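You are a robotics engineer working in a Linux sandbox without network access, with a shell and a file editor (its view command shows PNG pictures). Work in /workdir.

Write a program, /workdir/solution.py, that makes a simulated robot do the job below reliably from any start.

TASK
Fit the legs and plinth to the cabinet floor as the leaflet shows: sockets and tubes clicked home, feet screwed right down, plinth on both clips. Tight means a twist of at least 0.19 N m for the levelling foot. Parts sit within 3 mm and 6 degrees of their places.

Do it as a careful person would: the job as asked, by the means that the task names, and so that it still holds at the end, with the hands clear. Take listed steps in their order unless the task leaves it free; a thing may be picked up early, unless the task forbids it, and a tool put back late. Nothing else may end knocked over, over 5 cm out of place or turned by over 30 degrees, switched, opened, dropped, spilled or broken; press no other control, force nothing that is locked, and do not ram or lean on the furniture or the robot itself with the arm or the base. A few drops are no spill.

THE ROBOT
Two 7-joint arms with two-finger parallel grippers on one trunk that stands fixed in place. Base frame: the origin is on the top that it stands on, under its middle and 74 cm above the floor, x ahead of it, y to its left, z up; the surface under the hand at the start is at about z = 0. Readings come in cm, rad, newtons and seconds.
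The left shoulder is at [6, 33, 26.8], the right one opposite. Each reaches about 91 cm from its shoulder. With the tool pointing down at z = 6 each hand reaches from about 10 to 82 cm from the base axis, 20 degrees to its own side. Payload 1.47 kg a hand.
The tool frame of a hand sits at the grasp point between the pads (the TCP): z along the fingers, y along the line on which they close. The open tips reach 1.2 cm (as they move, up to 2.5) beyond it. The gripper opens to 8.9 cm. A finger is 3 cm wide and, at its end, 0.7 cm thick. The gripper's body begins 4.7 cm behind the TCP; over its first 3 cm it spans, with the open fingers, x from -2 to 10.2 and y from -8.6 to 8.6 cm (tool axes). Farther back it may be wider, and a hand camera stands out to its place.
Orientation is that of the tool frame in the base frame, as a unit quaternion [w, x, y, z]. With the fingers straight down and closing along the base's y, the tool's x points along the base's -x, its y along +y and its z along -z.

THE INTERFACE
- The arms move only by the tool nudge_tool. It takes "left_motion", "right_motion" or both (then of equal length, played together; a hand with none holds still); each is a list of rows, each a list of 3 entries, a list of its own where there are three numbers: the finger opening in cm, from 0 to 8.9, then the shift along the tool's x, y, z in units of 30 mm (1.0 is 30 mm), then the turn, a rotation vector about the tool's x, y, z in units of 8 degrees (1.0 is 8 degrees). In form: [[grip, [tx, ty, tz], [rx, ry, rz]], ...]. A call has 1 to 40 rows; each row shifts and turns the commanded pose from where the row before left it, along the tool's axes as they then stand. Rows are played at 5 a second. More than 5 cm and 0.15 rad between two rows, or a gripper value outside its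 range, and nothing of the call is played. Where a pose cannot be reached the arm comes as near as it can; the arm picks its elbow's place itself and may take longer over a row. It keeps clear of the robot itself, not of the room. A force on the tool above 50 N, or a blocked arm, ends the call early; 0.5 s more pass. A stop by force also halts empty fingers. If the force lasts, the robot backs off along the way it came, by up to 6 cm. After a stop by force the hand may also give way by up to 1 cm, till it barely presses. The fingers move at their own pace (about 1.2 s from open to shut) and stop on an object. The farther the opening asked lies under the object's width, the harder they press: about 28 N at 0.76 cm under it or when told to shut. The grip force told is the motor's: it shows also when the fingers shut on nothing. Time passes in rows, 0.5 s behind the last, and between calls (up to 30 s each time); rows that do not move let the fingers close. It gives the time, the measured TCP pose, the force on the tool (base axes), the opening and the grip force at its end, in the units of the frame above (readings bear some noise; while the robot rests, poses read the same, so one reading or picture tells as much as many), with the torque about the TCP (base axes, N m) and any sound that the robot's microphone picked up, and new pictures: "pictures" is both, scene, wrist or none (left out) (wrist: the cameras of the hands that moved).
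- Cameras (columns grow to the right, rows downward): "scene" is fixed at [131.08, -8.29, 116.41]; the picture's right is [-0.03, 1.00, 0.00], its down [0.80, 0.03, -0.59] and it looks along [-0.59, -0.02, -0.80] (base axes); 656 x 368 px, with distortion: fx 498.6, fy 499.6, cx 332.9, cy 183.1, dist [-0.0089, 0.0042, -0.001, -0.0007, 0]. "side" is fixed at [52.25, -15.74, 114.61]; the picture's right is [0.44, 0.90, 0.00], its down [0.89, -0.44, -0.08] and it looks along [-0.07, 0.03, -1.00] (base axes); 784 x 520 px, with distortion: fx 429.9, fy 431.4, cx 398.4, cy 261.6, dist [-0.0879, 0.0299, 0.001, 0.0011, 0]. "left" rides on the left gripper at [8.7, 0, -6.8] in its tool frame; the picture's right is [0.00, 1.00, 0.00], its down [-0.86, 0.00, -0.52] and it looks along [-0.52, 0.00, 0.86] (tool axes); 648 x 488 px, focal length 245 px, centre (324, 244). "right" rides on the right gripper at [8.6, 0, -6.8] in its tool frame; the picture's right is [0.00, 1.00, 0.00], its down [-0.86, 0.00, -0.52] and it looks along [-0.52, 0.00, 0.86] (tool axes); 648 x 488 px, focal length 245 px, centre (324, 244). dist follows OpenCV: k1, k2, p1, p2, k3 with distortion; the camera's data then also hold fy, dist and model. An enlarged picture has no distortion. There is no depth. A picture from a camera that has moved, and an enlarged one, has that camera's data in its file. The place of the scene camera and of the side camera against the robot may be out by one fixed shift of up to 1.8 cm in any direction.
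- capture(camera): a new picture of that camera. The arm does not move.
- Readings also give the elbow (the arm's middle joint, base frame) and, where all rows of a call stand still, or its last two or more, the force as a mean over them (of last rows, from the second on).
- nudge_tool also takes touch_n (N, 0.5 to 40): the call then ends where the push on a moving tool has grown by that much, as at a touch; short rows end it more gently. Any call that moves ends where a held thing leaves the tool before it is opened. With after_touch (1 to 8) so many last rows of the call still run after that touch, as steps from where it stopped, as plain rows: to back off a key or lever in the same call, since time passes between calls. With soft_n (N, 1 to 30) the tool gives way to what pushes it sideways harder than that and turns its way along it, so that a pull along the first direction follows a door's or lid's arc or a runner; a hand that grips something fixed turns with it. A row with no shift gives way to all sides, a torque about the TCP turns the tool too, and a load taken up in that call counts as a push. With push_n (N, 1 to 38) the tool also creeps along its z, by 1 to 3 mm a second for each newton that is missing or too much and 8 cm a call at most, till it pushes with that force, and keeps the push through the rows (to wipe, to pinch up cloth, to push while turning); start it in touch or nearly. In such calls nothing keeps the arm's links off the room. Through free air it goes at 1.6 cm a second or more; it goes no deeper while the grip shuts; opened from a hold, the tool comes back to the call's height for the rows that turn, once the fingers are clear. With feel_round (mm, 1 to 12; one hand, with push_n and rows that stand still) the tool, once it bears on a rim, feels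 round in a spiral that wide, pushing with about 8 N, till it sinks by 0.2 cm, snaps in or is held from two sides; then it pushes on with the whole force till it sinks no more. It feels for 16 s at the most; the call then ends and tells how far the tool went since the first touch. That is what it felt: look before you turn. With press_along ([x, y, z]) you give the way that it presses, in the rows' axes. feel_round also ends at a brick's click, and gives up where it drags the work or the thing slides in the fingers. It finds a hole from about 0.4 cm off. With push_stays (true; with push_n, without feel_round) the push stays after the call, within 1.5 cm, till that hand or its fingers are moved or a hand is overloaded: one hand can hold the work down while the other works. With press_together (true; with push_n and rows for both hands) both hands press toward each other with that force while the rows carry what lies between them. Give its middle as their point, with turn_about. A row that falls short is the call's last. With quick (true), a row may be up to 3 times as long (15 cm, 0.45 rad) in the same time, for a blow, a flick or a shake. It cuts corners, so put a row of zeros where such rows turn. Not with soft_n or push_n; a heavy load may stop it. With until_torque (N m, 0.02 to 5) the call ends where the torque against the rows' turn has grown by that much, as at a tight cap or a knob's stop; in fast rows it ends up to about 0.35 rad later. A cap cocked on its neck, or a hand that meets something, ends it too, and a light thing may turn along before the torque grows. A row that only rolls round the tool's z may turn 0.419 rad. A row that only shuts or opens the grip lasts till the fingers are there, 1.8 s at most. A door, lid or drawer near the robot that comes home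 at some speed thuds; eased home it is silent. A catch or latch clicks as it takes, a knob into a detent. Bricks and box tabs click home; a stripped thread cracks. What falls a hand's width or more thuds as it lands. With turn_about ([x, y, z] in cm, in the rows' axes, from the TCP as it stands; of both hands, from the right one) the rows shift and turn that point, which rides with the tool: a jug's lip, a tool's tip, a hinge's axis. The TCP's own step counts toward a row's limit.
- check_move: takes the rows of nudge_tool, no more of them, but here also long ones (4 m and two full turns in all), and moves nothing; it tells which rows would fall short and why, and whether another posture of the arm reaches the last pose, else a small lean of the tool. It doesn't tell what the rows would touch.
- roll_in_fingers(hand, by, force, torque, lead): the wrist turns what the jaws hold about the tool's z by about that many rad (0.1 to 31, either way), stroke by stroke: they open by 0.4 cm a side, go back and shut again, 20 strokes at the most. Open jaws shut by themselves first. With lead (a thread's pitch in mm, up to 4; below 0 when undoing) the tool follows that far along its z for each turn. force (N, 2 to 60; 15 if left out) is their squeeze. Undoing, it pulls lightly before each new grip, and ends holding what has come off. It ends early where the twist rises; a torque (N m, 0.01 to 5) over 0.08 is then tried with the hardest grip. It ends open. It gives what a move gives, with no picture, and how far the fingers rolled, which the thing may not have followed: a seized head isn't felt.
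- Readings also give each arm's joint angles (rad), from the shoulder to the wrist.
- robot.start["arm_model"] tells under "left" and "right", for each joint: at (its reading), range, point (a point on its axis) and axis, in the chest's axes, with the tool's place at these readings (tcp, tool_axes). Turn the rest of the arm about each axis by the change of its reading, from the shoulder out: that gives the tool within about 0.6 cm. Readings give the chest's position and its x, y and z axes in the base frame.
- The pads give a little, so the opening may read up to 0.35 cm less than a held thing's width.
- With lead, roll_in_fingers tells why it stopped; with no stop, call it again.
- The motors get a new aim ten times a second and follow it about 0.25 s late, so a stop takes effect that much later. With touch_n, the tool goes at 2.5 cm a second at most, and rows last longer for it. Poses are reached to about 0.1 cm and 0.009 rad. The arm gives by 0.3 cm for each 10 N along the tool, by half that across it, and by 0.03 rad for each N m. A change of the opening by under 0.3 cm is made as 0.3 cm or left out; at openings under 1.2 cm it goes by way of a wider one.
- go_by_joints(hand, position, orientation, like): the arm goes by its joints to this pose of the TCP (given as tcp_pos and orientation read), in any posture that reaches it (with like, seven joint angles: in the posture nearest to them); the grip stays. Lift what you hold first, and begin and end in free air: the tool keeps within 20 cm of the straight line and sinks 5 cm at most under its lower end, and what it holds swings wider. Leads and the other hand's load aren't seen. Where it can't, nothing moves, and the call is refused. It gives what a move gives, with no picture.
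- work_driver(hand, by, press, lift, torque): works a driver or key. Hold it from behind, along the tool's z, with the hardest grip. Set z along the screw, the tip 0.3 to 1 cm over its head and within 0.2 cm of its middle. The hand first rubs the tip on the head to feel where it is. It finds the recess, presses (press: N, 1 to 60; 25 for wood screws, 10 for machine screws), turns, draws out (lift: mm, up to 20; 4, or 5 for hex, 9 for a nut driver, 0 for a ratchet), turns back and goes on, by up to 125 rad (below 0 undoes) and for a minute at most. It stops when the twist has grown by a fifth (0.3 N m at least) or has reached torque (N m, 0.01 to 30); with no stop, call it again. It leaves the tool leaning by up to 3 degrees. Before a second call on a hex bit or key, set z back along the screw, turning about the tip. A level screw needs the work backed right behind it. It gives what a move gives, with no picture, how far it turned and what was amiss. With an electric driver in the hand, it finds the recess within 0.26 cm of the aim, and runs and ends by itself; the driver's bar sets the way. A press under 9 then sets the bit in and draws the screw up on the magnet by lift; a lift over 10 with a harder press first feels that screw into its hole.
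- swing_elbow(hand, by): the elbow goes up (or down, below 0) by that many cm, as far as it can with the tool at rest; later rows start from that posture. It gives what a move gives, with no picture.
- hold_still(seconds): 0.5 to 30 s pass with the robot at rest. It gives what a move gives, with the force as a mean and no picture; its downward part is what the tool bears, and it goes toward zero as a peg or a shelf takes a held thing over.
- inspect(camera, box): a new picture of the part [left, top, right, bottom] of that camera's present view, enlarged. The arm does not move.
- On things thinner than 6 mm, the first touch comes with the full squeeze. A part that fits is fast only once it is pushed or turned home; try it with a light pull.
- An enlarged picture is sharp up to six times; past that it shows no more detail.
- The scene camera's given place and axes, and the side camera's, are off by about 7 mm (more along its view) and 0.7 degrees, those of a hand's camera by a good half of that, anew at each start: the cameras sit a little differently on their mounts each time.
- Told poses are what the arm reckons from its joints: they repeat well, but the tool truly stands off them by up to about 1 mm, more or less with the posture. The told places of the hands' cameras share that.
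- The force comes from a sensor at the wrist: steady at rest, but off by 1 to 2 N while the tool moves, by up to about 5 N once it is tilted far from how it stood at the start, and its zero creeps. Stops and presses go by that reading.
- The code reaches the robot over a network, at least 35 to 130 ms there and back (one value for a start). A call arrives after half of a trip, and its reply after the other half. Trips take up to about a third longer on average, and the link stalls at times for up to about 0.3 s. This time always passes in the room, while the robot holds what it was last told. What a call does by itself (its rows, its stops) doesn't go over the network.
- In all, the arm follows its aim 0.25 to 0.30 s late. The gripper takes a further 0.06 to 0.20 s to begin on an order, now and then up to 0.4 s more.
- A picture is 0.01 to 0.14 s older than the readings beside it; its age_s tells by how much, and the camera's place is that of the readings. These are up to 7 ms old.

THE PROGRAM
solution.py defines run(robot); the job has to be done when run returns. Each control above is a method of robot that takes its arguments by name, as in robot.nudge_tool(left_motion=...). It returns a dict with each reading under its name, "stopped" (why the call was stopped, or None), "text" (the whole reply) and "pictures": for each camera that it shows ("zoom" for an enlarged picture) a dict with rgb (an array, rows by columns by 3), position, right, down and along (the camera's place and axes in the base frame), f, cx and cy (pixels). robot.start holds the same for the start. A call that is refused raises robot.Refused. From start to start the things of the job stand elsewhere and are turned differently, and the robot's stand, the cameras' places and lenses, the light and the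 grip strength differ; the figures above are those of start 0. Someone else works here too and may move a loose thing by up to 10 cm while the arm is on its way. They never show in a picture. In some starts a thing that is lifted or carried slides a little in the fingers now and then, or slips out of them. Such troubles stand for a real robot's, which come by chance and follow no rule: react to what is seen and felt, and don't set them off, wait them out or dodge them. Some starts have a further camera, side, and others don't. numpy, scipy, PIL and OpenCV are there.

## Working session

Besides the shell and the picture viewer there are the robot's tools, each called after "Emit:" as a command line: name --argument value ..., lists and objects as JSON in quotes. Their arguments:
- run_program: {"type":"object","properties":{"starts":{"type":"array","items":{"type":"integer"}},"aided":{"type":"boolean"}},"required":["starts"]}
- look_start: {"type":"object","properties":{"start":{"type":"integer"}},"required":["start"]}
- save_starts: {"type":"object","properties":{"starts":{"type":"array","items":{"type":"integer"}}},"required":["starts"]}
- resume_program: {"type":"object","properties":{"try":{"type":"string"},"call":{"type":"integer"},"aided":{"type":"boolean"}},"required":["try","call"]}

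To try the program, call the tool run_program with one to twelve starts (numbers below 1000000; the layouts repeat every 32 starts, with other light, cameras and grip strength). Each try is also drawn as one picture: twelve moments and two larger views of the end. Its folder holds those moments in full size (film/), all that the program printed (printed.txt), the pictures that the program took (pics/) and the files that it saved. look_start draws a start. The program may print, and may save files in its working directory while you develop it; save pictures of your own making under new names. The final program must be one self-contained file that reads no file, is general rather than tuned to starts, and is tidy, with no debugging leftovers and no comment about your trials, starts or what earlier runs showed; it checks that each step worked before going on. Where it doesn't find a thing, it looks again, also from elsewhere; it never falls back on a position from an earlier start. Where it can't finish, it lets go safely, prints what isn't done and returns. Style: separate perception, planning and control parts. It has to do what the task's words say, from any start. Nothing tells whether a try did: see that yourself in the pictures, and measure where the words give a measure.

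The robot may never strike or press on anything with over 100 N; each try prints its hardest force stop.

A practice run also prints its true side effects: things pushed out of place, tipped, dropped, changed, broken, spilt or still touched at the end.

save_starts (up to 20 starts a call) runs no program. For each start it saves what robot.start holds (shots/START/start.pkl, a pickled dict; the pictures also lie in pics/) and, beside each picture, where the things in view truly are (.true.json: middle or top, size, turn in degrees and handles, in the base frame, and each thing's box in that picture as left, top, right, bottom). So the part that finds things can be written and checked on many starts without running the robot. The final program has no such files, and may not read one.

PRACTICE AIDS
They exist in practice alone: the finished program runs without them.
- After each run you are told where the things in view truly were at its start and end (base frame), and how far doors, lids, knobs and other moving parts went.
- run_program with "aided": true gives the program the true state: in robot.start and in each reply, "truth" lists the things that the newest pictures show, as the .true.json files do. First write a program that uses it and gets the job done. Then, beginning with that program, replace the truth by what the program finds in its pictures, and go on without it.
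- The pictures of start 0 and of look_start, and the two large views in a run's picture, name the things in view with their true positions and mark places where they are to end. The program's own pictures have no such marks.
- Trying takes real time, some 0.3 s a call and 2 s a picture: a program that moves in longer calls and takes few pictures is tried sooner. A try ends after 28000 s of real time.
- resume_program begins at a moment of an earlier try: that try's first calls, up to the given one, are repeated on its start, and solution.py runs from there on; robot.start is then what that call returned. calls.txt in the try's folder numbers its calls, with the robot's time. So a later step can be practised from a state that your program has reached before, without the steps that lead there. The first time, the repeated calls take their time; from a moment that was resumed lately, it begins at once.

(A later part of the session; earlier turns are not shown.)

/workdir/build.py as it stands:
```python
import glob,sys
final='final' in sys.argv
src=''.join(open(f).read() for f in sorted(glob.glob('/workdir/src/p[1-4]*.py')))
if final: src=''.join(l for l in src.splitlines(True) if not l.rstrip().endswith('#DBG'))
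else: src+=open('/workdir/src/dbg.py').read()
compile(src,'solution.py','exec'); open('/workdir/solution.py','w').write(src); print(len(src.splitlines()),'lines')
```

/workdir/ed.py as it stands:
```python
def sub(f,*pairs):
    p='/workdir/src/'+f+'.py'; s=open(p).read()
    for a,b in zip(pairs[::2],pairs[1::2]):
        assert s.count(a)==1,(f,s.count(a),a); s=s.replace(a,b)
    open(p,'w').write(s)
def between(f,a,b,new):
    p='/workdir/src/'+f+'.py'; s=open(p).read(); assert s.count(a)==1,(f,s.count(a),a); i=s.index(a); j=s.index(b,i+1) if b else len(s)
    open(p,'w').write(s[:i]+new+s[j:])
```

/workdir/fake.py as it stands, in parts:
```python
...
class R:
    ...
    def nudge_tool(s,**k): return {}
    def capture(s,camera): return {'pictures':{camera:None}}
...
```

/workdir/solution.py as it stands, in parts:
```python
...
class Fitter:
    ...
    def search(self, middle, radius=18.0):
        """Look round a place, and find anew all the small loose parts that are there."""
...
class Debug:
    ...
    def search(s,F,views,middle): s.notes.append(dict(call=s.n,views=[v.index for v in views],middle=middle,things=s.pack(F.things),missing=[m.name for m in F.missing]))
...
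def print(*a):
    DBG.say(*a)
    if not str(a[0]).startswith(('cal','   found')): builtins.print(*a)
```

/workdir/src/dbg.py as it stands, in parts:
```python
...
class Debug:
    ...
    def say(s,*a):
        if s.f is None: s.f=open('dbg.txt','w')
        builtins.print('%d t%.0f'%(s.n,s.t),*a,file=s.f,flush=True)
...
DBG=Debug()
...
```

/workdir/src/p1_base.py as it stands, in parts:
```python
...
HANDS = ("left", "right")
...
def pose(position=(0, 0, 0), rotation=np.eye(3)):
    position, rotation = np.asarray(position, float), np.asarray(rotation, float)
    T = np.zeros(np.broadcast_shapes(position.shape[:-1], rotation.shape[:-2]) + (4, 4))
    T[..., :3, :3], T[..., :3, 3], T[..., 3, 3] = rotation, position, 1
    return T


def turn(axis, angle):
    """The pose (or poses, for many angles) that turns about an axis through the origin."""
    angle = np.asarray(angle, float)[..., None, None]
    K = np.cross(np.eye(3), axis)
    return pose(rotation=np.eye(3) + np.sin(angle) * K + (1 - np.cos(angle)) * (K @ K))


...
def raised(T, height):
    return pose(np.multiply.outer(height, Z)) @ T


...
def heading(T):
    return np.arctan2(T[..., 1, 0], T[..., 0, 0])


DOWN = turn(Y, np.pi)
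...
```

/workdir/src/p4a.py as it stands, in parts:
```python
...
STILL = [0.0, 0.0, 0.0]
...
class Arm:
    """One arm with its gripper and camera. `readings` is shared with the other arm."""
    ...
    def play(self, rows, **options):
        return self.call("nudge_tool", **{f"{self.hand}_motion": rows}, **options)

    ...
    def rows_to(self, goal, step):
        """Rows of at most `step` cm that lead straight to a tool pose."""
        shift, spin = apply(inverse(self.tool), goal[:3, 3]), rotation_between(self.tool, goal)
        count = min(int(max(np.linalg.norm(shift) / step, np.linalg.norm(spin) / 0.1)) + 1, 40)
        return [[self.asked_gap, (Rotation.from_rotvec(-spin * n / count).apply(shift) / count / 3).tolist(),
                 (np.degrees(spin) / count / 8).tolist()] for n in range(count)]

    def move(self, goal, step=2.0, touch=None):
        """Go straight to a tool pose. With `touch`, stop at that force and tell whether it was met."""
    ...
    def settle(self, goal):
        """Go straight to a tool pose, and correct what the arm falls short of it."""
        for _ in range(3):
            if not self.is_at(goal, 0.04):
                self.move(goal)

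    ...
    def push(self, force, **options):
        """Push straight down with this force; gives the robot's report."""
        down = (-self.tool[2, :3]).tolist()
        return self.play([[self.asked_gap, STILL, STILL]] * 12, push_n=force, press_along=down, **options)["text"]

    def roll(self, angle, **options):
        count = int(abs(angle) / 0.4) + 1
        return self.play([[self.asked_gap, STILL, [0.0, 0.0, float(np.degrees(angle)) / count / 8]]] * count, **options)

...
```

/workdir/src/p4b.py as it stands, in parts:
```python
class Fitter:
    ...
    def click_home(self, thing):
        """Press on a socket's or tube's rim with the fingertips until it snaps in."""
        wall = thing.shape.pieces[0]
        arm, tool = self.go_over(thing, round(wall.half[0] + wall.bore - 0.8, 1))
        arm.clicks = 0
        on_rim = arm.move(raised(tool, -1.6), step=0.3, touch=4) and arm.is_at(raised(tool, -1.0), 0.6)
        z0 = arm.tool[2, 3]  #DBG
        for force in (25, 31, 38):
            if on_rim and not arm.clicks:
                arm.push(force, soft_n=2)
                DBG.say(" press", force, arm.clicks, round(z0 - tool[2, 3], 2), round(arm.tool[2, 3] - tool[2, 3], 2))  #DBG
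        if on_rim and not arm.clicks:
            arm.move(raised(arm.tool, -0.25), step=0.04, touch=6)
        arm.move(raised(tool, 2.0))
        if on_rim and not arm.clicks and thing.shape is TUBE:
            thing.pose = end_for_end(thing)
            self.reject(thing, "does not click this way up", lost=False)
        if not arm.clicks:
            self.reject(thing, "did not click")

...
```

```bash
cd /workdir; grep -n -E "passed its limit|binds|short " runs/047_start300/dbg.txt | cut -c1-260; n=$(grep -n -m1 "passed its limit" runs/047_start300/dbg.txt | cut -d: -f1); sed -n "$((n-14)),$((n+8))p" runs/047_start300/dbg.txt | cut -c1-240; echo ---- all runs; grep -n -A1 "passed its limit" runs/0[2-4]*/dbg.txt | cut -c1-230
```

```text
50:314 t563    > nudge_tool the force on the tool passed its limit at 109 N (the readings are from after the stop) 
124:484 t879    > nudge_tool  right hand out of reach, approached as far as the arm can: row 4 (row 4: the arm would meet the robot's body; short by 1.5 cm and 0.052 rad)
125:485 t881    > nudge_tool  right hand out of reach, approached as far as the arm can: row 1 (row 1: the arm would meet the robot's body; short by 1.5 cm and 0.052 rad)
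126:486 t881    > nudge_tool  right hand out of reach, approached as far as the arm can: row 1 (row 1: the arm would meet the robot's body; short by 1.3 cm and 0.052 rad)
127:486 t881  short [-1.02  0.51 -0.58] [-0.01 -0.01  0.05] [1.203 0.51  0.059 1.866 0.806 0.922 0.998] ['swing', 'swing', 'swing', 'move']
275 t493   pre #8 0.91 [-0.16  0.07  0.  ] [0. 0. 0.] true[ 0.07  0.01 -0.1 ] tilt 180
279 t505  up [12. -8. 12.] [12. -8. 17.]
284 t512    found steady 0.81 free 0.75 moved 0.08 [ 0.01 -0.04  0.01]
284 t512   held #9 0.81 [0. 0. 0.] [0. 0. 0.] true[-0.03 -0.09 -0.11] tilt 90
288 t519 take tube [62.4 -8.   1.5] right (Hold(piece=0, height=8.6, depth=-0.2, aside=0.0, pitches=(-180, 180)), '0.57 1.50') [30. 60.]
292 t526   pre #10 0.97 [ 0.12 -0.03  0.  ] [ 0.   0.  -0.2] true[ 0.06  0.09 -0.05] tilt 90
295 t531  up [-18. -18.   4.] [-18. -14.   9.]
300 t538    found steady 0.90 free 0.97 moved 0.24 [0.22 0.   0.09]
300 t538   held #11 0.90 [0. 0. 0.] [0. 0. 0.] true[ 0.06  0.1  -0.08] tilt 180
300 t538   mate #12 0.83 [ 0.   -0.03 -0.  ] [0. 0. 0.] true[-0.04  0.05  0.05] tilt 0
304 t543  enter 3.99
305 t544  in 2.53 [0.0, 2.9, 3.3]
312 t556  press 25 0 -1.12 -1.17
313 t560  press 31 0 -1.12 -1.17
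314 t563    > nudge_tool the force on the tool passed its limit at 109 N (the readings are from after the stop) 
314 t563  press 38 0 -1.12 -1.13
316 t566 Trying again: the tube does not click this way up.
316 t566 take tube [39.7  2.2  7.7] right (Hold(piece=0, height=4.4, depth=0.3, aside=0.0, pitches=(-180, 180)), '1.00 0.45') [52. 38.]
320 t601   pre #13 0.88 [ 0.04 -0.02  0.  ] [0. 0. 0.] true[-0.13  0.1  -0.1 ] tilt 180
324 t612  up [  8. -10.  13.] [  8. -10.  18.]
327 t618    found steady 0.90 free 0.91 moved 0.10 [ 0.02 -0.02 -0.1 ]
327 t618   held #14 0.90 [0. 0. 0.] [0. 0. 0.] true[-0.03 -0.04 -0.03] tilt 90
331 t625 take tube [ 41.5 -10.1   3.5] left (Hold(piece=0, height=6, depth=0.6, aside=0.0, pitches=(-180, 180)), '0.56 1.50') [30. 60.]
---- all runs
runs/025_start16/dbg.txt:40:123 t212    > nudge_tool the force on the tool passed its limit at 50 N (the readings are from after the stop) heard: snap
runs/025_start16/dbg.txt-41-123 t212  press 30 1 -0.95 -1.06
--
runs/027_start16/dbg.txt:83:241 t418    > nudge_tool the force on the tool passed its limit at 50 N (the readings are from after the stop) heard: snap
runs/027_start16/dbg.txt-84-241 t418  press 25 1 -0.93 -1.05
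--
runs/029_start44/dbg.txt:155:562 t970    > go_by_joints the force on the tool passed its limit at 92 N (the readings are from after the stop) 
runs/029_start44/dbg.txt:156:563 t972 Trying again: the right arm stopped on its way (stopped (right hand): the force on the tool passed its limit at 92 N (the readings are from after the stop); the commanded pose is now the measu
runs/029_start44/dbg.txt-157-570 t984   meas #43 0.13 [-0.24  0.18  0.  ] [0. 0. 0.] true[-10.58 -10.31   0.  ] tilt 0
--
runs/029_start44/dbg.txt:169:667 t1163    > go_by_joints the force on the tool passed its limit at 62 N (the readings are from after the stop) 
runs/029_start44/dbg.txt:170:668 t1165 Trying again: the right arm stopped on its way (stopped (right hand): the force on the tool passed its limit at 62 N (the readings are from after the stop); the commanded pose is now the meas
runs/029_start44/dbg.txt-171-675 t1174   meas #49 0.08 [ 0.22 -0.24  0.  ] [0. 0. 0.] true[-10.55 -10.93   0.  ] tilt 0
--
runs/032_start26/dbg.txt:38:121 t194    > nudge_tool the force on the tool passed its limit at 50 N (the readings are from after the stop) heard: snap
runs/032_start26/dbg.txt-39-121 t194  press 25 1 -0.98 -1.11
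--
runs/046_start295/dbg.txt:78:187 t284    > nudge_tool the force on the tool passed its limit at 50 N (the readings are from after the stop) heard: snap
runs/046_start295/dbg.txt-79-187 t284  press 25 1 -0.93 -1.07
--
runs/047_start300/dbg.txt:50:314 t563    > nudge_tool the force on the tool passed its limit at 109 N (the readings are from after the stop) 
runs/047_start300/dbg.txt-51-314 t563  press 38 0 -1.12 -1.13
```

```bash
cd /workdir && python3 - <<'E'
import glob,re,collections
C=collections.Counter(); W=collections.defaultdict(list)
for f in sorted(glob.glob('runs/0[2-4]*/dbg.txt')):
    r=int(f.split('/')[1][:3])
    if r<27: continue
    kind=None
    for l in open(f):
        if 'CHECKPOINT' in l: kind=l.split()[-1]
        m=re.search(r' press (\d+) (\d) ',l)
        if m:
            C['flip' if r>=46 else 'norm',kind,m.group(1),m.group(2)]+=1
            if r<46 and m.group(1)=='38': W[f.split('/')[1]].append(kind+m.group(2))
for k in sorted(C): print(k,C[k])
print(dict(W))
E
grep -h " press " runs/046*/dbg.txt runs/047*/dbg.txt | grep -E "press (31|38) 0" | awk '{printf "%s:%s>%s ",$4,$6,$7}'; echo; sed -n 300,318p runs/047_start300/calls.txt | tr '\n' ';'; ls runs | head -40 | tr '\n' ' '; grep -l "touch_n" runs/00*/solution.py runs/01*/solution.py | head -20; ls *.md tmp/*.md tmp/*.txt 2>/dev/null
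```

```text
('flip', 'socket', '25', '0') 1
('flip', 'socket', '25', '1') 22
('flip', 'socket', '31', '1') 1
('flip', 'tube', '25', '0') 24
('flip', 'tube', '25', '1') 22
('flip', 'tube', '31', '0') 22
('flip', 'tube', '31', '1') 2
('flip', 'tube', '38', '0') 22
('norm', 'socket', '25', '0') 40
('norm', 'socket', '25', '1') 318
('norm', 'socket', '31', '0') 1
('norm', 'socket', '31', '1') 39
('norm', 'socket', '38', '1') 1
('norm', 'tube', '25', '0') 42
('norm', 'tube', '25', '1') 280
('norm', 'tube', '31', '1') 42
{'042_start213': ['socket1']}
31:-1.06>-1.17 38:-1.06>-1.11 31:-1.06>-1.07 38:-1.06>-1.11 31:-1.07>-1.1 38:-1.07>-1.11 31:-1.01>-1.11 38:-1.01>-1.13 31:-1.02>-1.07 38:-1.02>-1.1 31:-1.06>-1.14 38:-1.06>-1.12 31:-1.09>-1.14 38:-1.09>-1.15 31:-1.06>-1.11 38:-1.06>-1.12 31:-1.04>-1.05 38:-1.04>-1.06 31:-1.05>-1.15 38:-1.05>-1.18 31:-1.07>-1.17 38:-1.07>-1.18 31:-1.03>-1.12 38:-1.03>-1.14 31:-1.07>-1.1 38:-1.07>-1.1 31:-1.02>-1.1 38:-1.02>-1.14 31:-1.04>-1.15 38:-1.04>-1.16 31:-1.06>-1.16 38:-1.06>-1.17 31:-1.06>-1.15 38:-1.06>-1.15 31:-1.02>-1.05 38:-1.02>-1.06 31:-1.07>-1.23 38:-1.07>-1.09 31:-1.11>-1.15 38:-1.11>-1.16 31:-1.12>-1.19 38:-1.12>-1.2 31:-1.12>-1.17 38:-1.12>-1.13 
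300 537.5 s inspect;301 538.8 s nudge_tool;302 539.5 s nudge_tool;303 540.3 s nudge_tool;304 543.1 s nudge_tool;305 544.4 s nudge_tool;306 545.4 s nudge_tool;307 546.8 s nudge_tool;308 548.0 s nudge_tool;309 550.1 s go_by_joints;310 551.0 s go_by_joints;311 553.0 s nudge_tool;312 556.5 s nudge_tool;313 559.5 s nudge_tool;314 562.9 s nudge_tool;315 565.2 s nudge_tool;316 566.1 s nudge_tool;317 597.3 s nudge_tool;318 600.2 s go_by_joints;002_start0 003_start0 004_start0 005_start0 006_start0 007_start0 008_start1 008_start13 008_start17 008_start4 008_start7 008_start8 009_start0 009_start1 009_start13 010_start0 010_start1 010_start13 011_start0 011_start1 011_start13 012_start11 012_start14 012_start16 012_start4 012_start5 012_start6 013_start4 014_start4 015_start4 016_start0 016_start13 016_start4 017_start4 018_start13 019_start13 020_start13 021_start0 022_start0 023_start0 runs/005_start0/solution.py
runs/006_start0/solution.py
runs/007_start0/solution.py
runs/009_start0/solution.py
runs/009_start1/solution.py
runs/009_start13/solution.py
runs/010_start0/solution.py
runs/010_start1/solution.py
runs/010_start13/solution.py
runs/011_start0/solution.py
runs/011_start1/solution.py
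runs/011_start13/solution.py
runs/012_start11/solution.py
runs/012_start14/solution.py
runs/012_start16/solution.py
runs/012_start4/solution.py
runs/012_start5/solution.py
runs/012_start6/solution.py
runs/013_start4/solution.py
runs/014_start4/solution.py
tmp/a.txt
tmp/b.txt
tmp/drop.txt
tmp/flip.txt
tmp/fuzz.txt
tmp/o1.txt
tmp/o2.txt
tmp/resume.txt
```

```bash
cd /workdir; prev=""; for r in 009_start0 010_start0 011_start0 012_start4 016_start0 021_start0 024_start8 025_start16 027_start16; do cur=$(grep -A18 "def click_home" runs/$r/solution.py | awk 'NR>1 && /def /{exit} {print}' | grep -v '"""' | grep -v DBG); if [ "$cur" != "$prev" ]; then echo "== $r"; echo "$cur"; fi; prev="$cur"; done; grep -h -B3 "did not click" runs/0{09,1,2}*/{dbg,printed}.txt 2>/dev/null | cut -c1-200 | head -50
```

```text
== 009_start0
    def click_home(self, arm, thing):
        wall = thing.shape.pieces[0]
        tool = self.go_over(arm, thing, round(wall.half[0] + wall.bore - 0.8, 1), 1.0)
        arm.move(raised(tool, -1.6), step=0.3, touch=4)
        snapped = any("snap" in arm.push(force, soft_n=2) for force in (30, 38, 38))
        arm.move(raised(tool, 2.0))
        if not snapped:
            raise Setback(f"the {thing.shape.name} did not click")
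== 011_start0
    def click_home(self, arm, thing):
        wall = thing.shape.pieces[0]
        tool = self.go_over(arm, thing, round(wall.half[0] + wall.bore - 0.8, 1), 1.0)
        arm.move(raised(tool, -1.6), step=0.3, touch=4)
        arm.push(37, soft_n=2)
        if not arm.clicks:
            arm.push(38, soft_n=2)
        if not arm.clicks:
            arm.move(raised(arm.tool, -0.25), step=0.04, touch=6)
        arm.move(raised(tool, 2.0))
        if not arm.clicks:
            raise Setback(f"the {thing.shape.name} did not click")
== 021_start0
    def click_home(self, arm, thing):
        wall = thing.shape.pieces[0]
        tool = self.go_over(arm, thing, round(wall.half[0] + wall.bore - 0.8, 1), 1.0)
        on_rim = arm.move(raised(tool, -1.6), step=0.3, touch=4) and arm.is_at(raised(tool, -1.0), 0.6)
        for force in (30, 38):
            if on_rim and not arm.clicks:
                arm.push(force, soft_n=2)
        if on_rim and not arm.clicks:
            arm.move(raised(arm.tool, -0.25), step=0.04, touch=6)
        arm.move(raised(tool, 2.0))
        if not arm.clicks:
            self.reject(thing, "did not click")
== 027_start16
    def click_home(self, thing):
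        wall = thing.shape.pieces[0]
        arm, tool = self.go_over(thing, round(wall.half[0] + wall.bore - 0.8, 1))
        arm.clicks = 0
        on_rim = arm.move(raised(tool, -1.6), step=0.3, touch=4) and arm.is_at(raised(tool, -1.0), 0.6)
        for force in (25, 31, 38):
            if on_rim and not arm.clicks:
                arm.push(force, soft_n=2)
        if on_rim and not arm.clicks:
            arm.move(raised(arm.tool, -0.25), step=0.04, touch=6)
        arm.move(raised(tool, 2.0))
        if not arm.clicks:
            self.reject(thing, "did not click")
73 t127 Trying again: the right hand fell short of its goal (out of reach).
78 t139  press False -1.09 -1.17 [0.2, 0.2, 39.2] [0.12 0.11]
79 t140    > nudge_tool the held thing left the tool 
80 t142 Trying again: the socket did not click.
85 t152  press False -1.09 -1.14 [-0.3, 0.4, 38.1] [0.21 0.23]
86 t153    > nudge_tool the held thing left the tool 
87 t154 Trying again: the socket did not click.
92 t165  press False -1.08 -1.19 [0.1, 0.7, 37.8] [0.16 0.24]
93 t166    > nudge_tool the held thing left the tool 
94 t167 Trying again: the socket did not click.
99 t178  press False -1.09 -1.19 [-0.8, 0.3, 37.9] [0.15 0.2 ]
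100 t180    > nudge_tool the held thing left the tool 
101 t181 Trying again: the socket did not click.
106 t192  press False -1.09 -1.16 [0.7, 0.1, 38.8] [0.12 0.22]
107 t193    > nudge_tool the held thing left the tool 
108 t194 Giving up: the socket did not click.
--
96 t167 Trying again: the left hand fell short of its goal (out of reach).
101 t179  press False -1.0 -1.14 [0.4, -0.6, 37.9] [ 0.21 -0.17]
102 t181    > nudge_tool the held thing left the tool 
103 t182 Trying again: the socket did not click.
108 t193    > nudge_tool the arm was blocked (hand on something outside) stops so far: 1
108 t193  press False -1.05 -0.98 [-0.1, -0.1, 0.6] [ 0.19 -0.11]
109 t194    > nudge_tool  stops so far: 1
109 t194 Trying again: the socket did not click.
--
114 t205  press False -1.04 -0.99 [-0.9, 1.5, 2.3] [ 0.04 -0.09]
115 t206    > nudge_tool the held thing left the tool stops so far: 2
116 t207    > nudge_tool  stops so far: 2
116 t207 Trying again: the socket did not click.
--
127 t230  press False -1.02 -1.13 [0.4, -0.1, 37.9] [ 0.29 -0.15]
128 t232    > nudge_tool the held thing left the tool stops so far: 2
129 t233    > nudge_tool  stops so far: 2
129 t233 Giving up: the socket did not click.
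--
210 t321  in 2.54 [-0.9, -0.5, 0.1]
217 t334  press 0 -1.03 -1.06 [0.5, 0.3, 35.9] [0.2  0.03]
220 t340    > nudge_tool the held thing left the tool 
221 t341 Trying again: the tube did not click.
224 t348  press 0 -1.02 -1.11 [3.5, 3.1, 30.4] [0.14 0.12]
227 t354 Trying again: the tube did not click.
230 t360  press 0 -1.0 -1.06 [-1.7, -0.1, 37.1] [0.06 0.07]
233 t366 Trying again: the tube did not click.
236 t372  press 0 -1.01 -1.05 [-1.1, 0.2, 36.8] [0.07 0.15]
239 t378 Trying again: the tube did not click.
242 t384  press 0 -1.01 -1.05 [-1.0, 0.5, 36.5] [0.13 0.13]
245 t390 Trying again: the tube did not click.
248 t396  press 0 -1.01 -1.05 [-0.5, 0.5, 37.4] [0.01 0.04]
251 t402 Giving up: the tube did not click.
```

```bash
cd /workdir && cat > solution.py <<'E'
import numpy as np
from scipy.spatial.transform import Rotation
def show(r): print({k[6:]:r[k] for k in r if k.startswith('right_') and k[6:9] in('tcp','ori','con','tor','fin')}, r['t'], r.get('stopped'))
def run(robot):
    r=robot.start; show(r)
    R=Rotation.from_quat(np.roll(r['right_orientation'],-1)).as_matrix()
    r=robot.nudge_tool(right_motion=[[2.0,[0.,0,0],[0.,0,0]]]*12,push_n=38,press_along=(-R[2]).tolist(),soft_n=2); show(r); print(r['text'][-300:])
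    for i in range(6):
        R=Rotation.from_quat(np.roll(r['right_orientation'],-1)).as_matrix()
        r=robot.nudge_tool(right_motion=[[2.0,[0.,0,0],[0.,0,0]]]*12,push_n=38,press_along=(-R[2]).tolist(),soft_n=2); show(r)
E
```

```text
(no output)
```

Emit:
resume_program --try "047_start300" --call 313

```text
start 300: the program ran to its end; ended at 588 s after 7 calls; force stops 0; side effects: unit leg3 on the floor; unit leg0 is still touched; picture: runs/048_start300/film.png
truly, at the start (base frame, cm): plinth clip middle [30.3, 14.1, 1.9], turned 71.0 degrees; plinth clip middle [12.4, 24.0, 1.9], turned -79.0 degrees; plinth board middle [69.3, -40.3, 7.5], turned 45.0 degrees; leg socket middle [24.0, 8.7, 2.1], turned 142.0 degrees; leg tube middle [62.6, -7.9, 1.5], turned -45.0 degrees; levelling foot middle [55.9, -30.9, 2.5], turned -29.0 degrees; leg socket middle [17.5, 12.6, 2.1], turned 136.0 degrees; leg tube middle [71.1, -18.5, 1.5], turned 64.0 degrees; levelling foot middle [46.5, -41.1, 2.5], turned -29.0 degrees; leg socket middle [10.0, -2.2, 2.1], turned -40.0 degrees; leg tube middle [58.3, -19.7, 5.2], turned -53.0 degrees; levelling foot middle [35.2, -31.3, 2.5], turned -140.0 degrees; leg socket middle [4.2, 9.1, 2.1], turned 139.0 degrees; leg tube middle [64.3, -24.0, 1.5], turned 52.0 degrees; levelling foot middle [62.8, -36.7, 2.5], turned 124.0 degrees; cabinet floor panel middle [40.4, -11.2, 0.9], turned 135.0 degrees
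truly, at the end (base frame, cm): plinth clip middle [23.8, 18.8, 1.9], turned 75.0 degrees; plinth clip middle [12.4, 24.0, 1.9], turned -79.0 degrees; plinth board middle [69.3, -40.3, 7.5], turned 45.0 degrees; leg socket middle [53.9, -11.8, 3.0], turned 135.0 degrees; leg tube middle [39.8, 2.4, 7.6], turned 92.0 degrees; levelling foot middle [55.9, -30.9, 2.5], turned -29.0 degrees; leg socket middle [43.3, -22.4, 3.0], turned 45.0 degrees; leg tube middle [21.1, 3.8, 1.6], turned -60.0 degrees; levelling foot middle [46.5, -41.1, 2.5], turned -29.0 degrees; leg socket middle [39.8, 2.4, 3.0], turned -135.0 degrees; leg tube middle [29.1, -8.2, 7.6], turned -43.0 degrees; levelling foot middle [35.2, -31.3, 2.5], turned -140.0 degrees; leg socket middle [29.1, -8.2, 3.0], turned 134.0 degrees; leg tube middle [97.3, 38.8, -72.4], turned 110.0 degrees; levelling foot middle [62.8, -36.7, 2.5], turned 124.0 degrees; cabinet floor panel middle [40.4, -11.1, 0.9], turned 135.0 degrees
{'tcp_pos': [39.48, 2.25, 15.23], 'orientation': [-0.007, 0.792, 0.61, 0.002], 'contact_force': [-0.6, 0.8, 31.3], 'torque': [-0.08, 0.19, -0.03], 'finger_gap': 1.76} 567.1 None
{'tcp_pos': [39.48, 2.25, 15.22], 'orientation': [-0.009, 0.792, 0.61, 0.001], 'contact_force': [0.1, 0.4, 37.2], 'torque': [-0.11, 0.12, -0.02], 'finger_gap': 1.8} 570.0 None

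right_grasp_force: 3.8
right_joint angles: [0.789, 0.14, 0.016, 2.103, 0.019, 0.895, -0.52]
right_elbow: [12.49, -26.41, 55.09]
right joints allow a turn about the tool's z of: [3.665, -2.618]
chest position: [-0.0, 0.01, 26.79]
chest axes: [[1.0, 0.0, 0.0005], [0.0, 1.0, 0.0], [-0.0005, 0.0, 1.0]]
{'tcp_pos': [39.45, 2.27, 15.22], 'orientation': [-0.006, 0.792, 0.61, 0.001], 'contact_force': [0.7, 1.4, 37.9], 'torque': [-0.04, 0.07, -0.03], 'finger_gap': 1.8} 573.0 None
{'tcp_pos': [39.45, 2.26, 15.22], 'orientation': [-0.006, 0.792, 0.611, 0.001], 'contact_force': [0.7, 1.4, 38.0], 'torque': [-0.04, 0.06, -0.01], 'finger_gap': 1.8} 576.0 None
{'tcp_pos': [39.45, 2.26, 15.22], 'orientation': [-0.006, 0.792, 0.611, 0.001], 'contact_force': [0.7, 1.4, 38.0], 'torque': [-0.05, 0.07, -0.01], 'finger_gap': 1.8} 579.0 None
{'tcp_pos': [39.45, 2.26, 15.22], 'orientation': [-0.006, 0.792, 0.611, 0.001], 'contact_force': [0.6, 1.3, 38.0], 'torque': [-0.05, 0.07, -0.01], 'finger_gap': 1.84} 581.9 None
{'tcp_pos': [39.45, 2.26, 15.22], 'orientation': [-0.006, 0.792, 0.611, 0.001], 'contact_force': [0.6, 1.2, 38.1], 'torque': [-0.04, 0.06, -0.01], 'finger_gap': 1.84} 584.9 None
{'tcp_pos': [39.45, 2.26, 15.22], 'orientation': [-0.006, 0.792, 0.611, 0.001], 'contact_force': [0.7, 1.2, 38.1], 'torque': [-0.05, 0.08, 0.0], 'finger_gap': 1.84} 587.9 None
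```

```bash
cd /workdir && python3 build.py final && cat >> solution.py <<'E'

def run(robot):
    r=dict(robot.start); r['pictures']={h:robot.capture(camera=h)['pictures'][h] for h in HANDS}
    arm=Arm(robot,'right',r); arm.asked_gap=2.0; rng=np.random.default_rng(0); f=open('exp.txt','w')
    h=heading(arm.tool); arm.move(raised(arm.tool,3.0))
    def st(tag): 
        s=r['stopped'] or ''
        f.write(' %s %s z%.2f g%.2f %s'%(tag,r['right_contact_force'],arm.tool[2,3],r['right_finger_gap'],'' if 'as much' in s else s[21:75]))
    for i in range(150):
        try:
            m='ABC'[i%3]
            if m=='A': off=rng.uniform(-.22,.22,2); yaw=rng.uniform(-1,1)
            tool=pose([39.7+off[0],2.3+off[1],16.35])@turn(Z,h+np.pi+yaw)@DOWN
            arm.settle(tool); f.write('\n%s %s'%(m,off.round(2)))
            arm.move(raised(tool,-1.6),step=.3,touch=4); st('t')
            if m in 'AB':
                for F in (25,31,38)[:3 if m=='A' else 2]: arm.push(F,soft_n=2); st(F)
                if m=='B': arm.move(raised(arm.tool,-.4),step=.04,touch=10); st('r')
            else:
                arm.play(arm.rows_to(raised(arm.tool,-1.2),.05),touch_n=30); st('r')
            arm.move(raised(tool,2.0))
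        except Setback as e: f.write(' SETBACK %s'%e)
    f.close()
E
```

```text
2222 lines
```

Emit:
resume_program --try "047_start300" --call 313

```text
start 300: the program ran to its end; ended at 2692 s after 1204 calls; force stops 0; side effects: unit leg3 on the floor; picture: runs/049_start300/film.png
truly, at the start (base frame, cm): plinth clip middle [30.3, 14.1, 1.9], turned 71.0 degrees; plinth clip middle [12.4, 24.0, 1.9], turned -79.0 degrees; plinth board middle [69.3, -40.3, 7.5], turned 45.0 degrees; leg socket middle [24.0, 8.7, 2.1], turned 142.0 degrees; leg tube middle [62.6, -7.9, 1.5], turned -45.0 degrees; levelling foot middle [55.9, -30.9, 2.5], turned -29.0 degrees; leg socket middle [17.5, 12.6, 2.1], turned 136.0 degrees; leg tube middle [71.1, -18.5, 1.5], turned 64.0 degrees; levelling foot middle [46.5, -41.1, 2.5], turned -29.0 degrees; leg socket middle [10.0, -2.2, 2.1], turned -40.0 degrees; leg tube middle [58.3, -19.7, 5.2], turned -53.0 degrees; levelling foot middle [35.2, -31.3, 2.5], turned -140.0 degrees; leg socket middle [4.2, 9.1, 2.1], turned 139.0 degrees; leg tube middle [64.3, -24.0, 1.5], turned 52.0 degrees; levelling foot middle [62.8, -36.7, 2.5], turned 124.0 degrees; cabinet floor panel middle [40.4, -11.2, 0.9], turned 135.0 degrees
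truly, at the end (base frame, cm): plinth clip middle [23.8, 18.8, 1.9], turned 75.0 degrees; plinth clip middle [12.4, 24.0, 1.9], turned -79.0 degrees; plinth board middle [69.3, -40.3, 7.5], turned 45.0 degrees; leg socket middle [53.9, -11.7, 3.0], turned 135.0 degrees; leg tube middle [39.8, 2.4, 7.6], turned 105.0 degrees; levelling foot middle [55.9, -30.9, 2.5], turned -29.0 degrees; leg socket middle [43.3, -22.4, 3.0], turned 45.0 degrees; leg tube middle [21.1, 3.8, 1.6], turned -60.0 degrees; levelling foot middle [46.5, -41.1, 2.5], turned -29.0 degrees; leg socket middle [39.7, 2.4, 3.0], turned -135.0 degrees; leg tube middle [29.1, -8.2, 7.6], turned -43.0 degrees; levelling foot middle [35.2, -31.3, 2.5], turned -140.0 degrees; leg socket middle [29.1, -8.2, 3.0], turned 134.0 degrees; leg tube middle [97.3, 38.8, -72.4], turned 110.0 degrees; levelling foot middle [62.8, -36.7, 2.5], turned 124.0 degrees; cabinet floor panel middle [40.5, -11.0, 0.9], turned 135.0 degrees
```

```bash
cd /workdir && cp tmp/final_044.py solution.py; f=$(ls runs/049*/exp.txt); head -22 $f | cut -c1-260; echo; grep -c . $f; grep -E "limit|SETBACK|blocked|left" $f | cut -c1-330
```

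```text
A [ 0.06 -0.1 ] t [0.2, 0.0, 1.1] z15.32 g2.03  25 [0.4, -0.2, 21.9] z15.05 g3.08  31 [0.0, 0.2, 31.5] z15.26 g1.73  38 [0.7, -0.4, 38.6] z15.25 g1.76 
B [ 0.06 -0.1 ] t [0.5, 0.2, 1.2] z15.28 g2.03  25 [-0.7, -2.0, 24.1] z15.24 g1.67  31 [0.2, 0.3, 30.6] z15.23 g1.73  r [-0.2, 0.0, 3.2] z15.32 g1.60 
C [ 0.06 -0.1 ] t [-0.1, 0.1, 0.9] z15.30 g2.00  r [-2.9, -3.0, 20.4] z15.31 g2.09 
A [-0.21  0.14] t [0.3, 0.1, 1.1] z15.31 g2.00  25 [-1.6, -1.7, 26.0] z15.24 g1.76  31 [-0.5, -0.1, 30.7] z15.23 g1.80  38 [-0.6, -0.9, 38.9] z15.22 g1.87 
B [-0.21  0.14] t [-0.3, 0.0, 1.2] z15.29 g2.03  25 [-0.1, -0.2, 23.8] z15.26 g1.73  31 [-0.6, 0.1, 31.0] z15.25 g1.73  r [-2.4, -2.0, 36.6] z15.25 g1.73 
C [-0.21  0.14] t [0.0, 0.2, 0.4] z15.30 g2.03  r [-3.9, -3.0, 20.8] z15.29 g2.03 
A [0.05 0.1 ] t [0.5, 0.3, 0.9] z15.30 g1.96  25 [0.5, -0.4, 23.3] z15.27 g2.03  31 [0.0, -0.5, 30.7] z15.26 g2.03  38 [0.9, 1.4, 37.0] z15.19 g1.84 
B [0.05 0.1 ] t [0.2, 0.4, 0.6] z15.29 g2.00  25 [0.7, -1.3, 21.8] z15.19 g1.93  31 [1.0, 0.0, 30.8] z15.20 g1.80  r [-0.2, 0.3, 3.7] z15.30 g1.64 
C [0.05 0.1 ] t [0.1, 0.3, 1.1] z15.28 g1.96  r [-3.3, -2.7, 20.1] z15.31 g2.03 
A [0.19 0.14] t [0.5, 0.0, 0.9] z15.31 g1.96  25 [-0.7, -1.3, 25.6] z15.25 g2.09  31 [-0.3, 2.3, 32.1] z15.18 g2.03  38 [-0.4, 0.7, 38.5] z15.21 g1.76 
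B [0.19 0.14] t [-0.2, 0.2, 1.3] z15.30 g2.00  25 [1.4, -0.7, 23.2] z15.20 g1.96  31 [0.2, 0.1, 29.6] z15.20 g1.87  r [-2.6, -2.6, 36.9] z15.19 g1.93 
C [0.19 0.14] t [0.2, 0.3, 1.3] z15.27 g2.03  r [-2.1, -3.1, 19.9] z15.30 g2.09 
A [ 0.16 -0.21] t [0.2, 0.0, 1.2] z15.32 g2.03  25 [1.2, 0.1, 21.5] z15.09 g2.56  31 [1.0, 1.0, 29.9] z15.08 g2.56  38 [-0.2, -1.0, 39.7] z15.14 g2.03 
B [ 0.16 -0.21] t [0.1, 0.3, 1.2] z15.32 g2.00  25 [0.8, 0.6, 23.5] z15.16 g2.45  31 [1.7, 0.9, 29.7] z15.25 g1.64  r [-0.1, -0.7, 37.0] z15.24 g1.67 
C [ 0.16 -0.21] t [-0.3, 0.7, 0.6] z15.28 g2.00  r [-3.3, -3.1, 20.7] z15.29 g2.09 
A [-0.14  0.16] t [0.2, 0.3, 1.1] z15.31 g2.00  25 [-1.8, 0.8, 23.8] z15.27 g1.64  31 [0.4, 0.6, 30.8] z15.26 g1.67  38 [-0.6, 0.6, 38.3] z15.25 g1.73 
B [-0.14  0.16] t [0.0, 0.0, 0.9] z15.29 g2.00  25 [-1.2, -1.6, 24.5] z15.22 g1.64  31 [0.2, 0.8, 30.7] z15.22 g1.67  r [-2.4, -2.3, 38.3] z15.21 g1.73 
C [-0.14  0.16] t [-0.2, -0.1, 0.8] z15.33 g1.96  r [-3.0, -2.8, 20.4] z15.31 g2.03 
A [-0.09 -0.03] t [-0.1, -0.3, 1.4] z15.30 g1.96  25 [-3.3, -2.0, 25.0] z15.25 g2.09  31 [0.1, 0.7, 31.8] z15.24 g1.96  38 [2.0, 1.5, 36.2] z15.23 g2.00 
B [-0.09 -0.03] t [0.1, 0.1, 0.9] z15.30 g1.87  25 [-2.9, -2.1, 25.3] z15.28 g1.93  31 [0.1, -0.3, 30.4] z15.26 g1.96  r [-2.6, -2.5, 37.7] z15.26 g2.00 
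C [-0.09 -0.03] t [0.1, 0.3, 1.1] z15.29 g1.87  r [-2.2, -3.1, 20.3] z15.32 g1.87 

150
```

```bash
cd /workdir && python3 - <<'E'
import re,collections,numpy as np,glob
D=collections.defaultdict(list)
for l in open(glob.glob('runs/049*/exp.txt')[0]):
    for m in re.finditer(r' (\w+) \[([^\]]*,[^\]]*)\] z([\d.]+) g([\d.]+)',l):
        F=eval(m.group(2)); D[l[0],m.group(1)].append((np.hypot(*F[:2]),F[2],float(m.group(3)),float(m.group(4))))
for k,v in D.items():
    v=np.array(v); print(k,'side max %.1f'%v[:,0].max(),'Fz',np.percentile(v[:,1],[0,50,100]).round(),'z low',np.sort(v[:,2])[:4],'gap top',np.sort(v[:,3])[::-1][:8])
E
grep -h -o "press 25 [01] .*" runs/0{3,4}[0-5]*/dbg.txt runs/03[6-9]*/dbg.txt | awk '{print $5-$4}' | sort -n | awk '{a[NR]=$1} END{print NR,a[1],a[2],a[3],a[5],a[10],a[int(NR/2)],a[NR]}'; grep -n "def finger_pieces" -A22 src/p1_base.py
```

```text
('A', 't') side max 1.6 Fz [-0.  0.  2.] z low [15.28 15.28 15.28 15.29] gap top [2.03 2.03 2.   2.   1.96 1.96 1.96 1.87]
('A', '25') side max 3.9 Fz [22. 24. 26.] z low [15.05 15.09 15.24 15.25] gap top [3.08 2.56 2.09 2.09 2.03 2.   2.   2.  ]
('A', '31') side max 2.3 Fz [29. 31. 32.] z low [15.08 15.18 15.22 15.23] gap top [2.56 2.03 2.03 2.   2.   2.   2.   2.  ]
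('A', '38') side max 2.5 Fz [36. 38. 40.] z low [15.14 15.19 15.21 15.22] gap top [2.09 2.09 2.03 2.03 2.03 2.03 2.03 2.03]
('B', 't') side max 1.7 Fz [-1.  1.  2.] z low [15.28 15.28 15.28 15.29] gap top [2.03 2.03 2.   2.   2.   2.   1.87 1.87]
('B', '25') side max 3.6 Fz [22. 24. 26.] z low [15.16 15.19 15.2  15.22] gap top [2.45 2.   2.   2.   2.   1.96 1.96 1.96]
('B', '31') side max 2.3 Fz [30. 31. 32.] z low [15.2  15.2  15.22 15.23] gap top [2.   2.   2.   1.96 1.96 1.96 1.96 1.96]
('B', 'r') side max 4.4 Fz [ 1. 38. 39.] z low [15.19 15.21 15.23 15.23] gap top [2.03 2.03 2.03 2.03 2.03 2.03 2.03 2.03]
('C', 't') side max 1.9 Fz [-0.  0.  2.] z low [15.27 15.27 15.27 15.28] gap top [2.03 2.03 2.   2.   1.96 1.96 1.87 1.87]
('C', 'r') side max 6.2 Fz [19. 20. 23.] z low [15.28 15.28 15.29 15.29] gap top [2.09 2.09 2.09 2.03 2.03 2.03 1.96 1.96]
524 -0.49 -0.45 -0.42 -0.39 -0.34 -0.16 -0.02
354:def finger_pieces(gap):
355-    tip, pieces = tip_reach(gap), []
356-    for side in (-1, 1):
357-        face, pad, back = side * (gap / 2 + np.array([0, 0.7, 1.35]))
358-        pieces += [Prism((-1.5, 1.5), (face, pad), (tip - 4.1, tip)),
359-                   Prism((-0.8, 0.8), (pad, back), (tip - 4.3, tip - 0.85))]
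360-    return pieces
361-
362-
363-def knuckle_balls(gap):
364-    tip = tip_reach(gap)
365-    links = [(-0.7, 1.2, -4.7, 1.0), (0.7, 1.2, -4.7, 1.0), (0, 2.4, -6.1, 1.35), (0, 3.3, -7.8, 1.3)]
366-    return np.array([(x, side * (gap / 2 + y), tip + z, r) for side in (-1, 1) for x, y, z, r in links])
367-
368-
369-PALM = Prism((-2.5, 2.5), (-5.2, 5.2), (-9, -5.0))
370-
371-# Balls (x, y, z, radius) that wrap the robot with some room to spare.
372-PALM_BALLS = np.array(
373-    [(x, y, -5.9, 1.3) for x in (-1.2, 1.2) for y in (-4.2, -2.1, 0, 2.1, 4.2)]
374-    + [(0, y, -8.2, 3.0) for y in (-2.8, 0, 2.8)]
375-    + [(0, -1.8, -12, 3.7), (0, 1.8, -12, 3.7), (0, 0, -16.5, 5.0), (-4, 0, -10, 2.8),
376-       (4.6, 0, -11.6, 1.8), (6.8, 0, -10, 1.8), (9.3, 0, -8, 2.9)])
```

```bash
cd /workdir && python3 - <<'E'
from ed import *
between('p4b','''        z0 = arm.tool[2, 3]  #DBG''','''        arm.move(raised(tool, 2.0))
        if on_rim''','''        if on_rim:
            arm.press_until_click()
''')
sub('p4a','''    def roll(self, angle, **options):''','''    def press_until_click(self):
        """Press down ever harder, to about 40 N. The first and last part go by slow steps, which cannot overshoot."""
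        self.play(self.rows_to(raised(self.tool, -0.9), 0.1))
        DBG.say(" press", 0, self.clicks, self.readings[self.hand + "_contact_force"], self.tool[:3, 3].round(2), self.gap)  #DBG
        for force in (25, 31):
            if not self.clicks:
                self.push(force, soft_n=2)
                DBG.say(" press", force, self.clicks, self.readings[self.hand + "_contact_force"], self.tool[:3, 3].round(2), self.gap)  #DBG
        if not self.clicks:
            self.play(self.rows_to(raised(self.tool, -0.8), 0.04), touch_n=10)
            DBG.say(" press", 40, self.clicks, self.readings[self.hand + "_contact_force"], self.tool[:3, 3].round(2), self.gap)  #DBG

    def roll(self, angle, **options):''',
'''        """Push straight down with this force; gives the robot's report."""
        down = (-self.tool[2, :3]).tolist()
        return self.play([[self.asked_gap, STILL, STILL]] * 12, push_n=force, press_along=down, **options)["text"]''',
'''        """Push straight down with this force."""
        down = (-self.tool[2, :3]).tolist()
        self.play([[self.asked_gap, STILL, STILL]] * 12, push_n=force, press_along=down, **options)''')
E
grep -n "\.push(" src/*.py; python3 build.py; cat tmp/flip.txt tmp/drop.txt
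```

```text
src/p4a.py:151:                self.push(force, soft_n=2)
src/p4b.py:393:                arm.push(8, feel_round=4)
2328 lines
0
0
```

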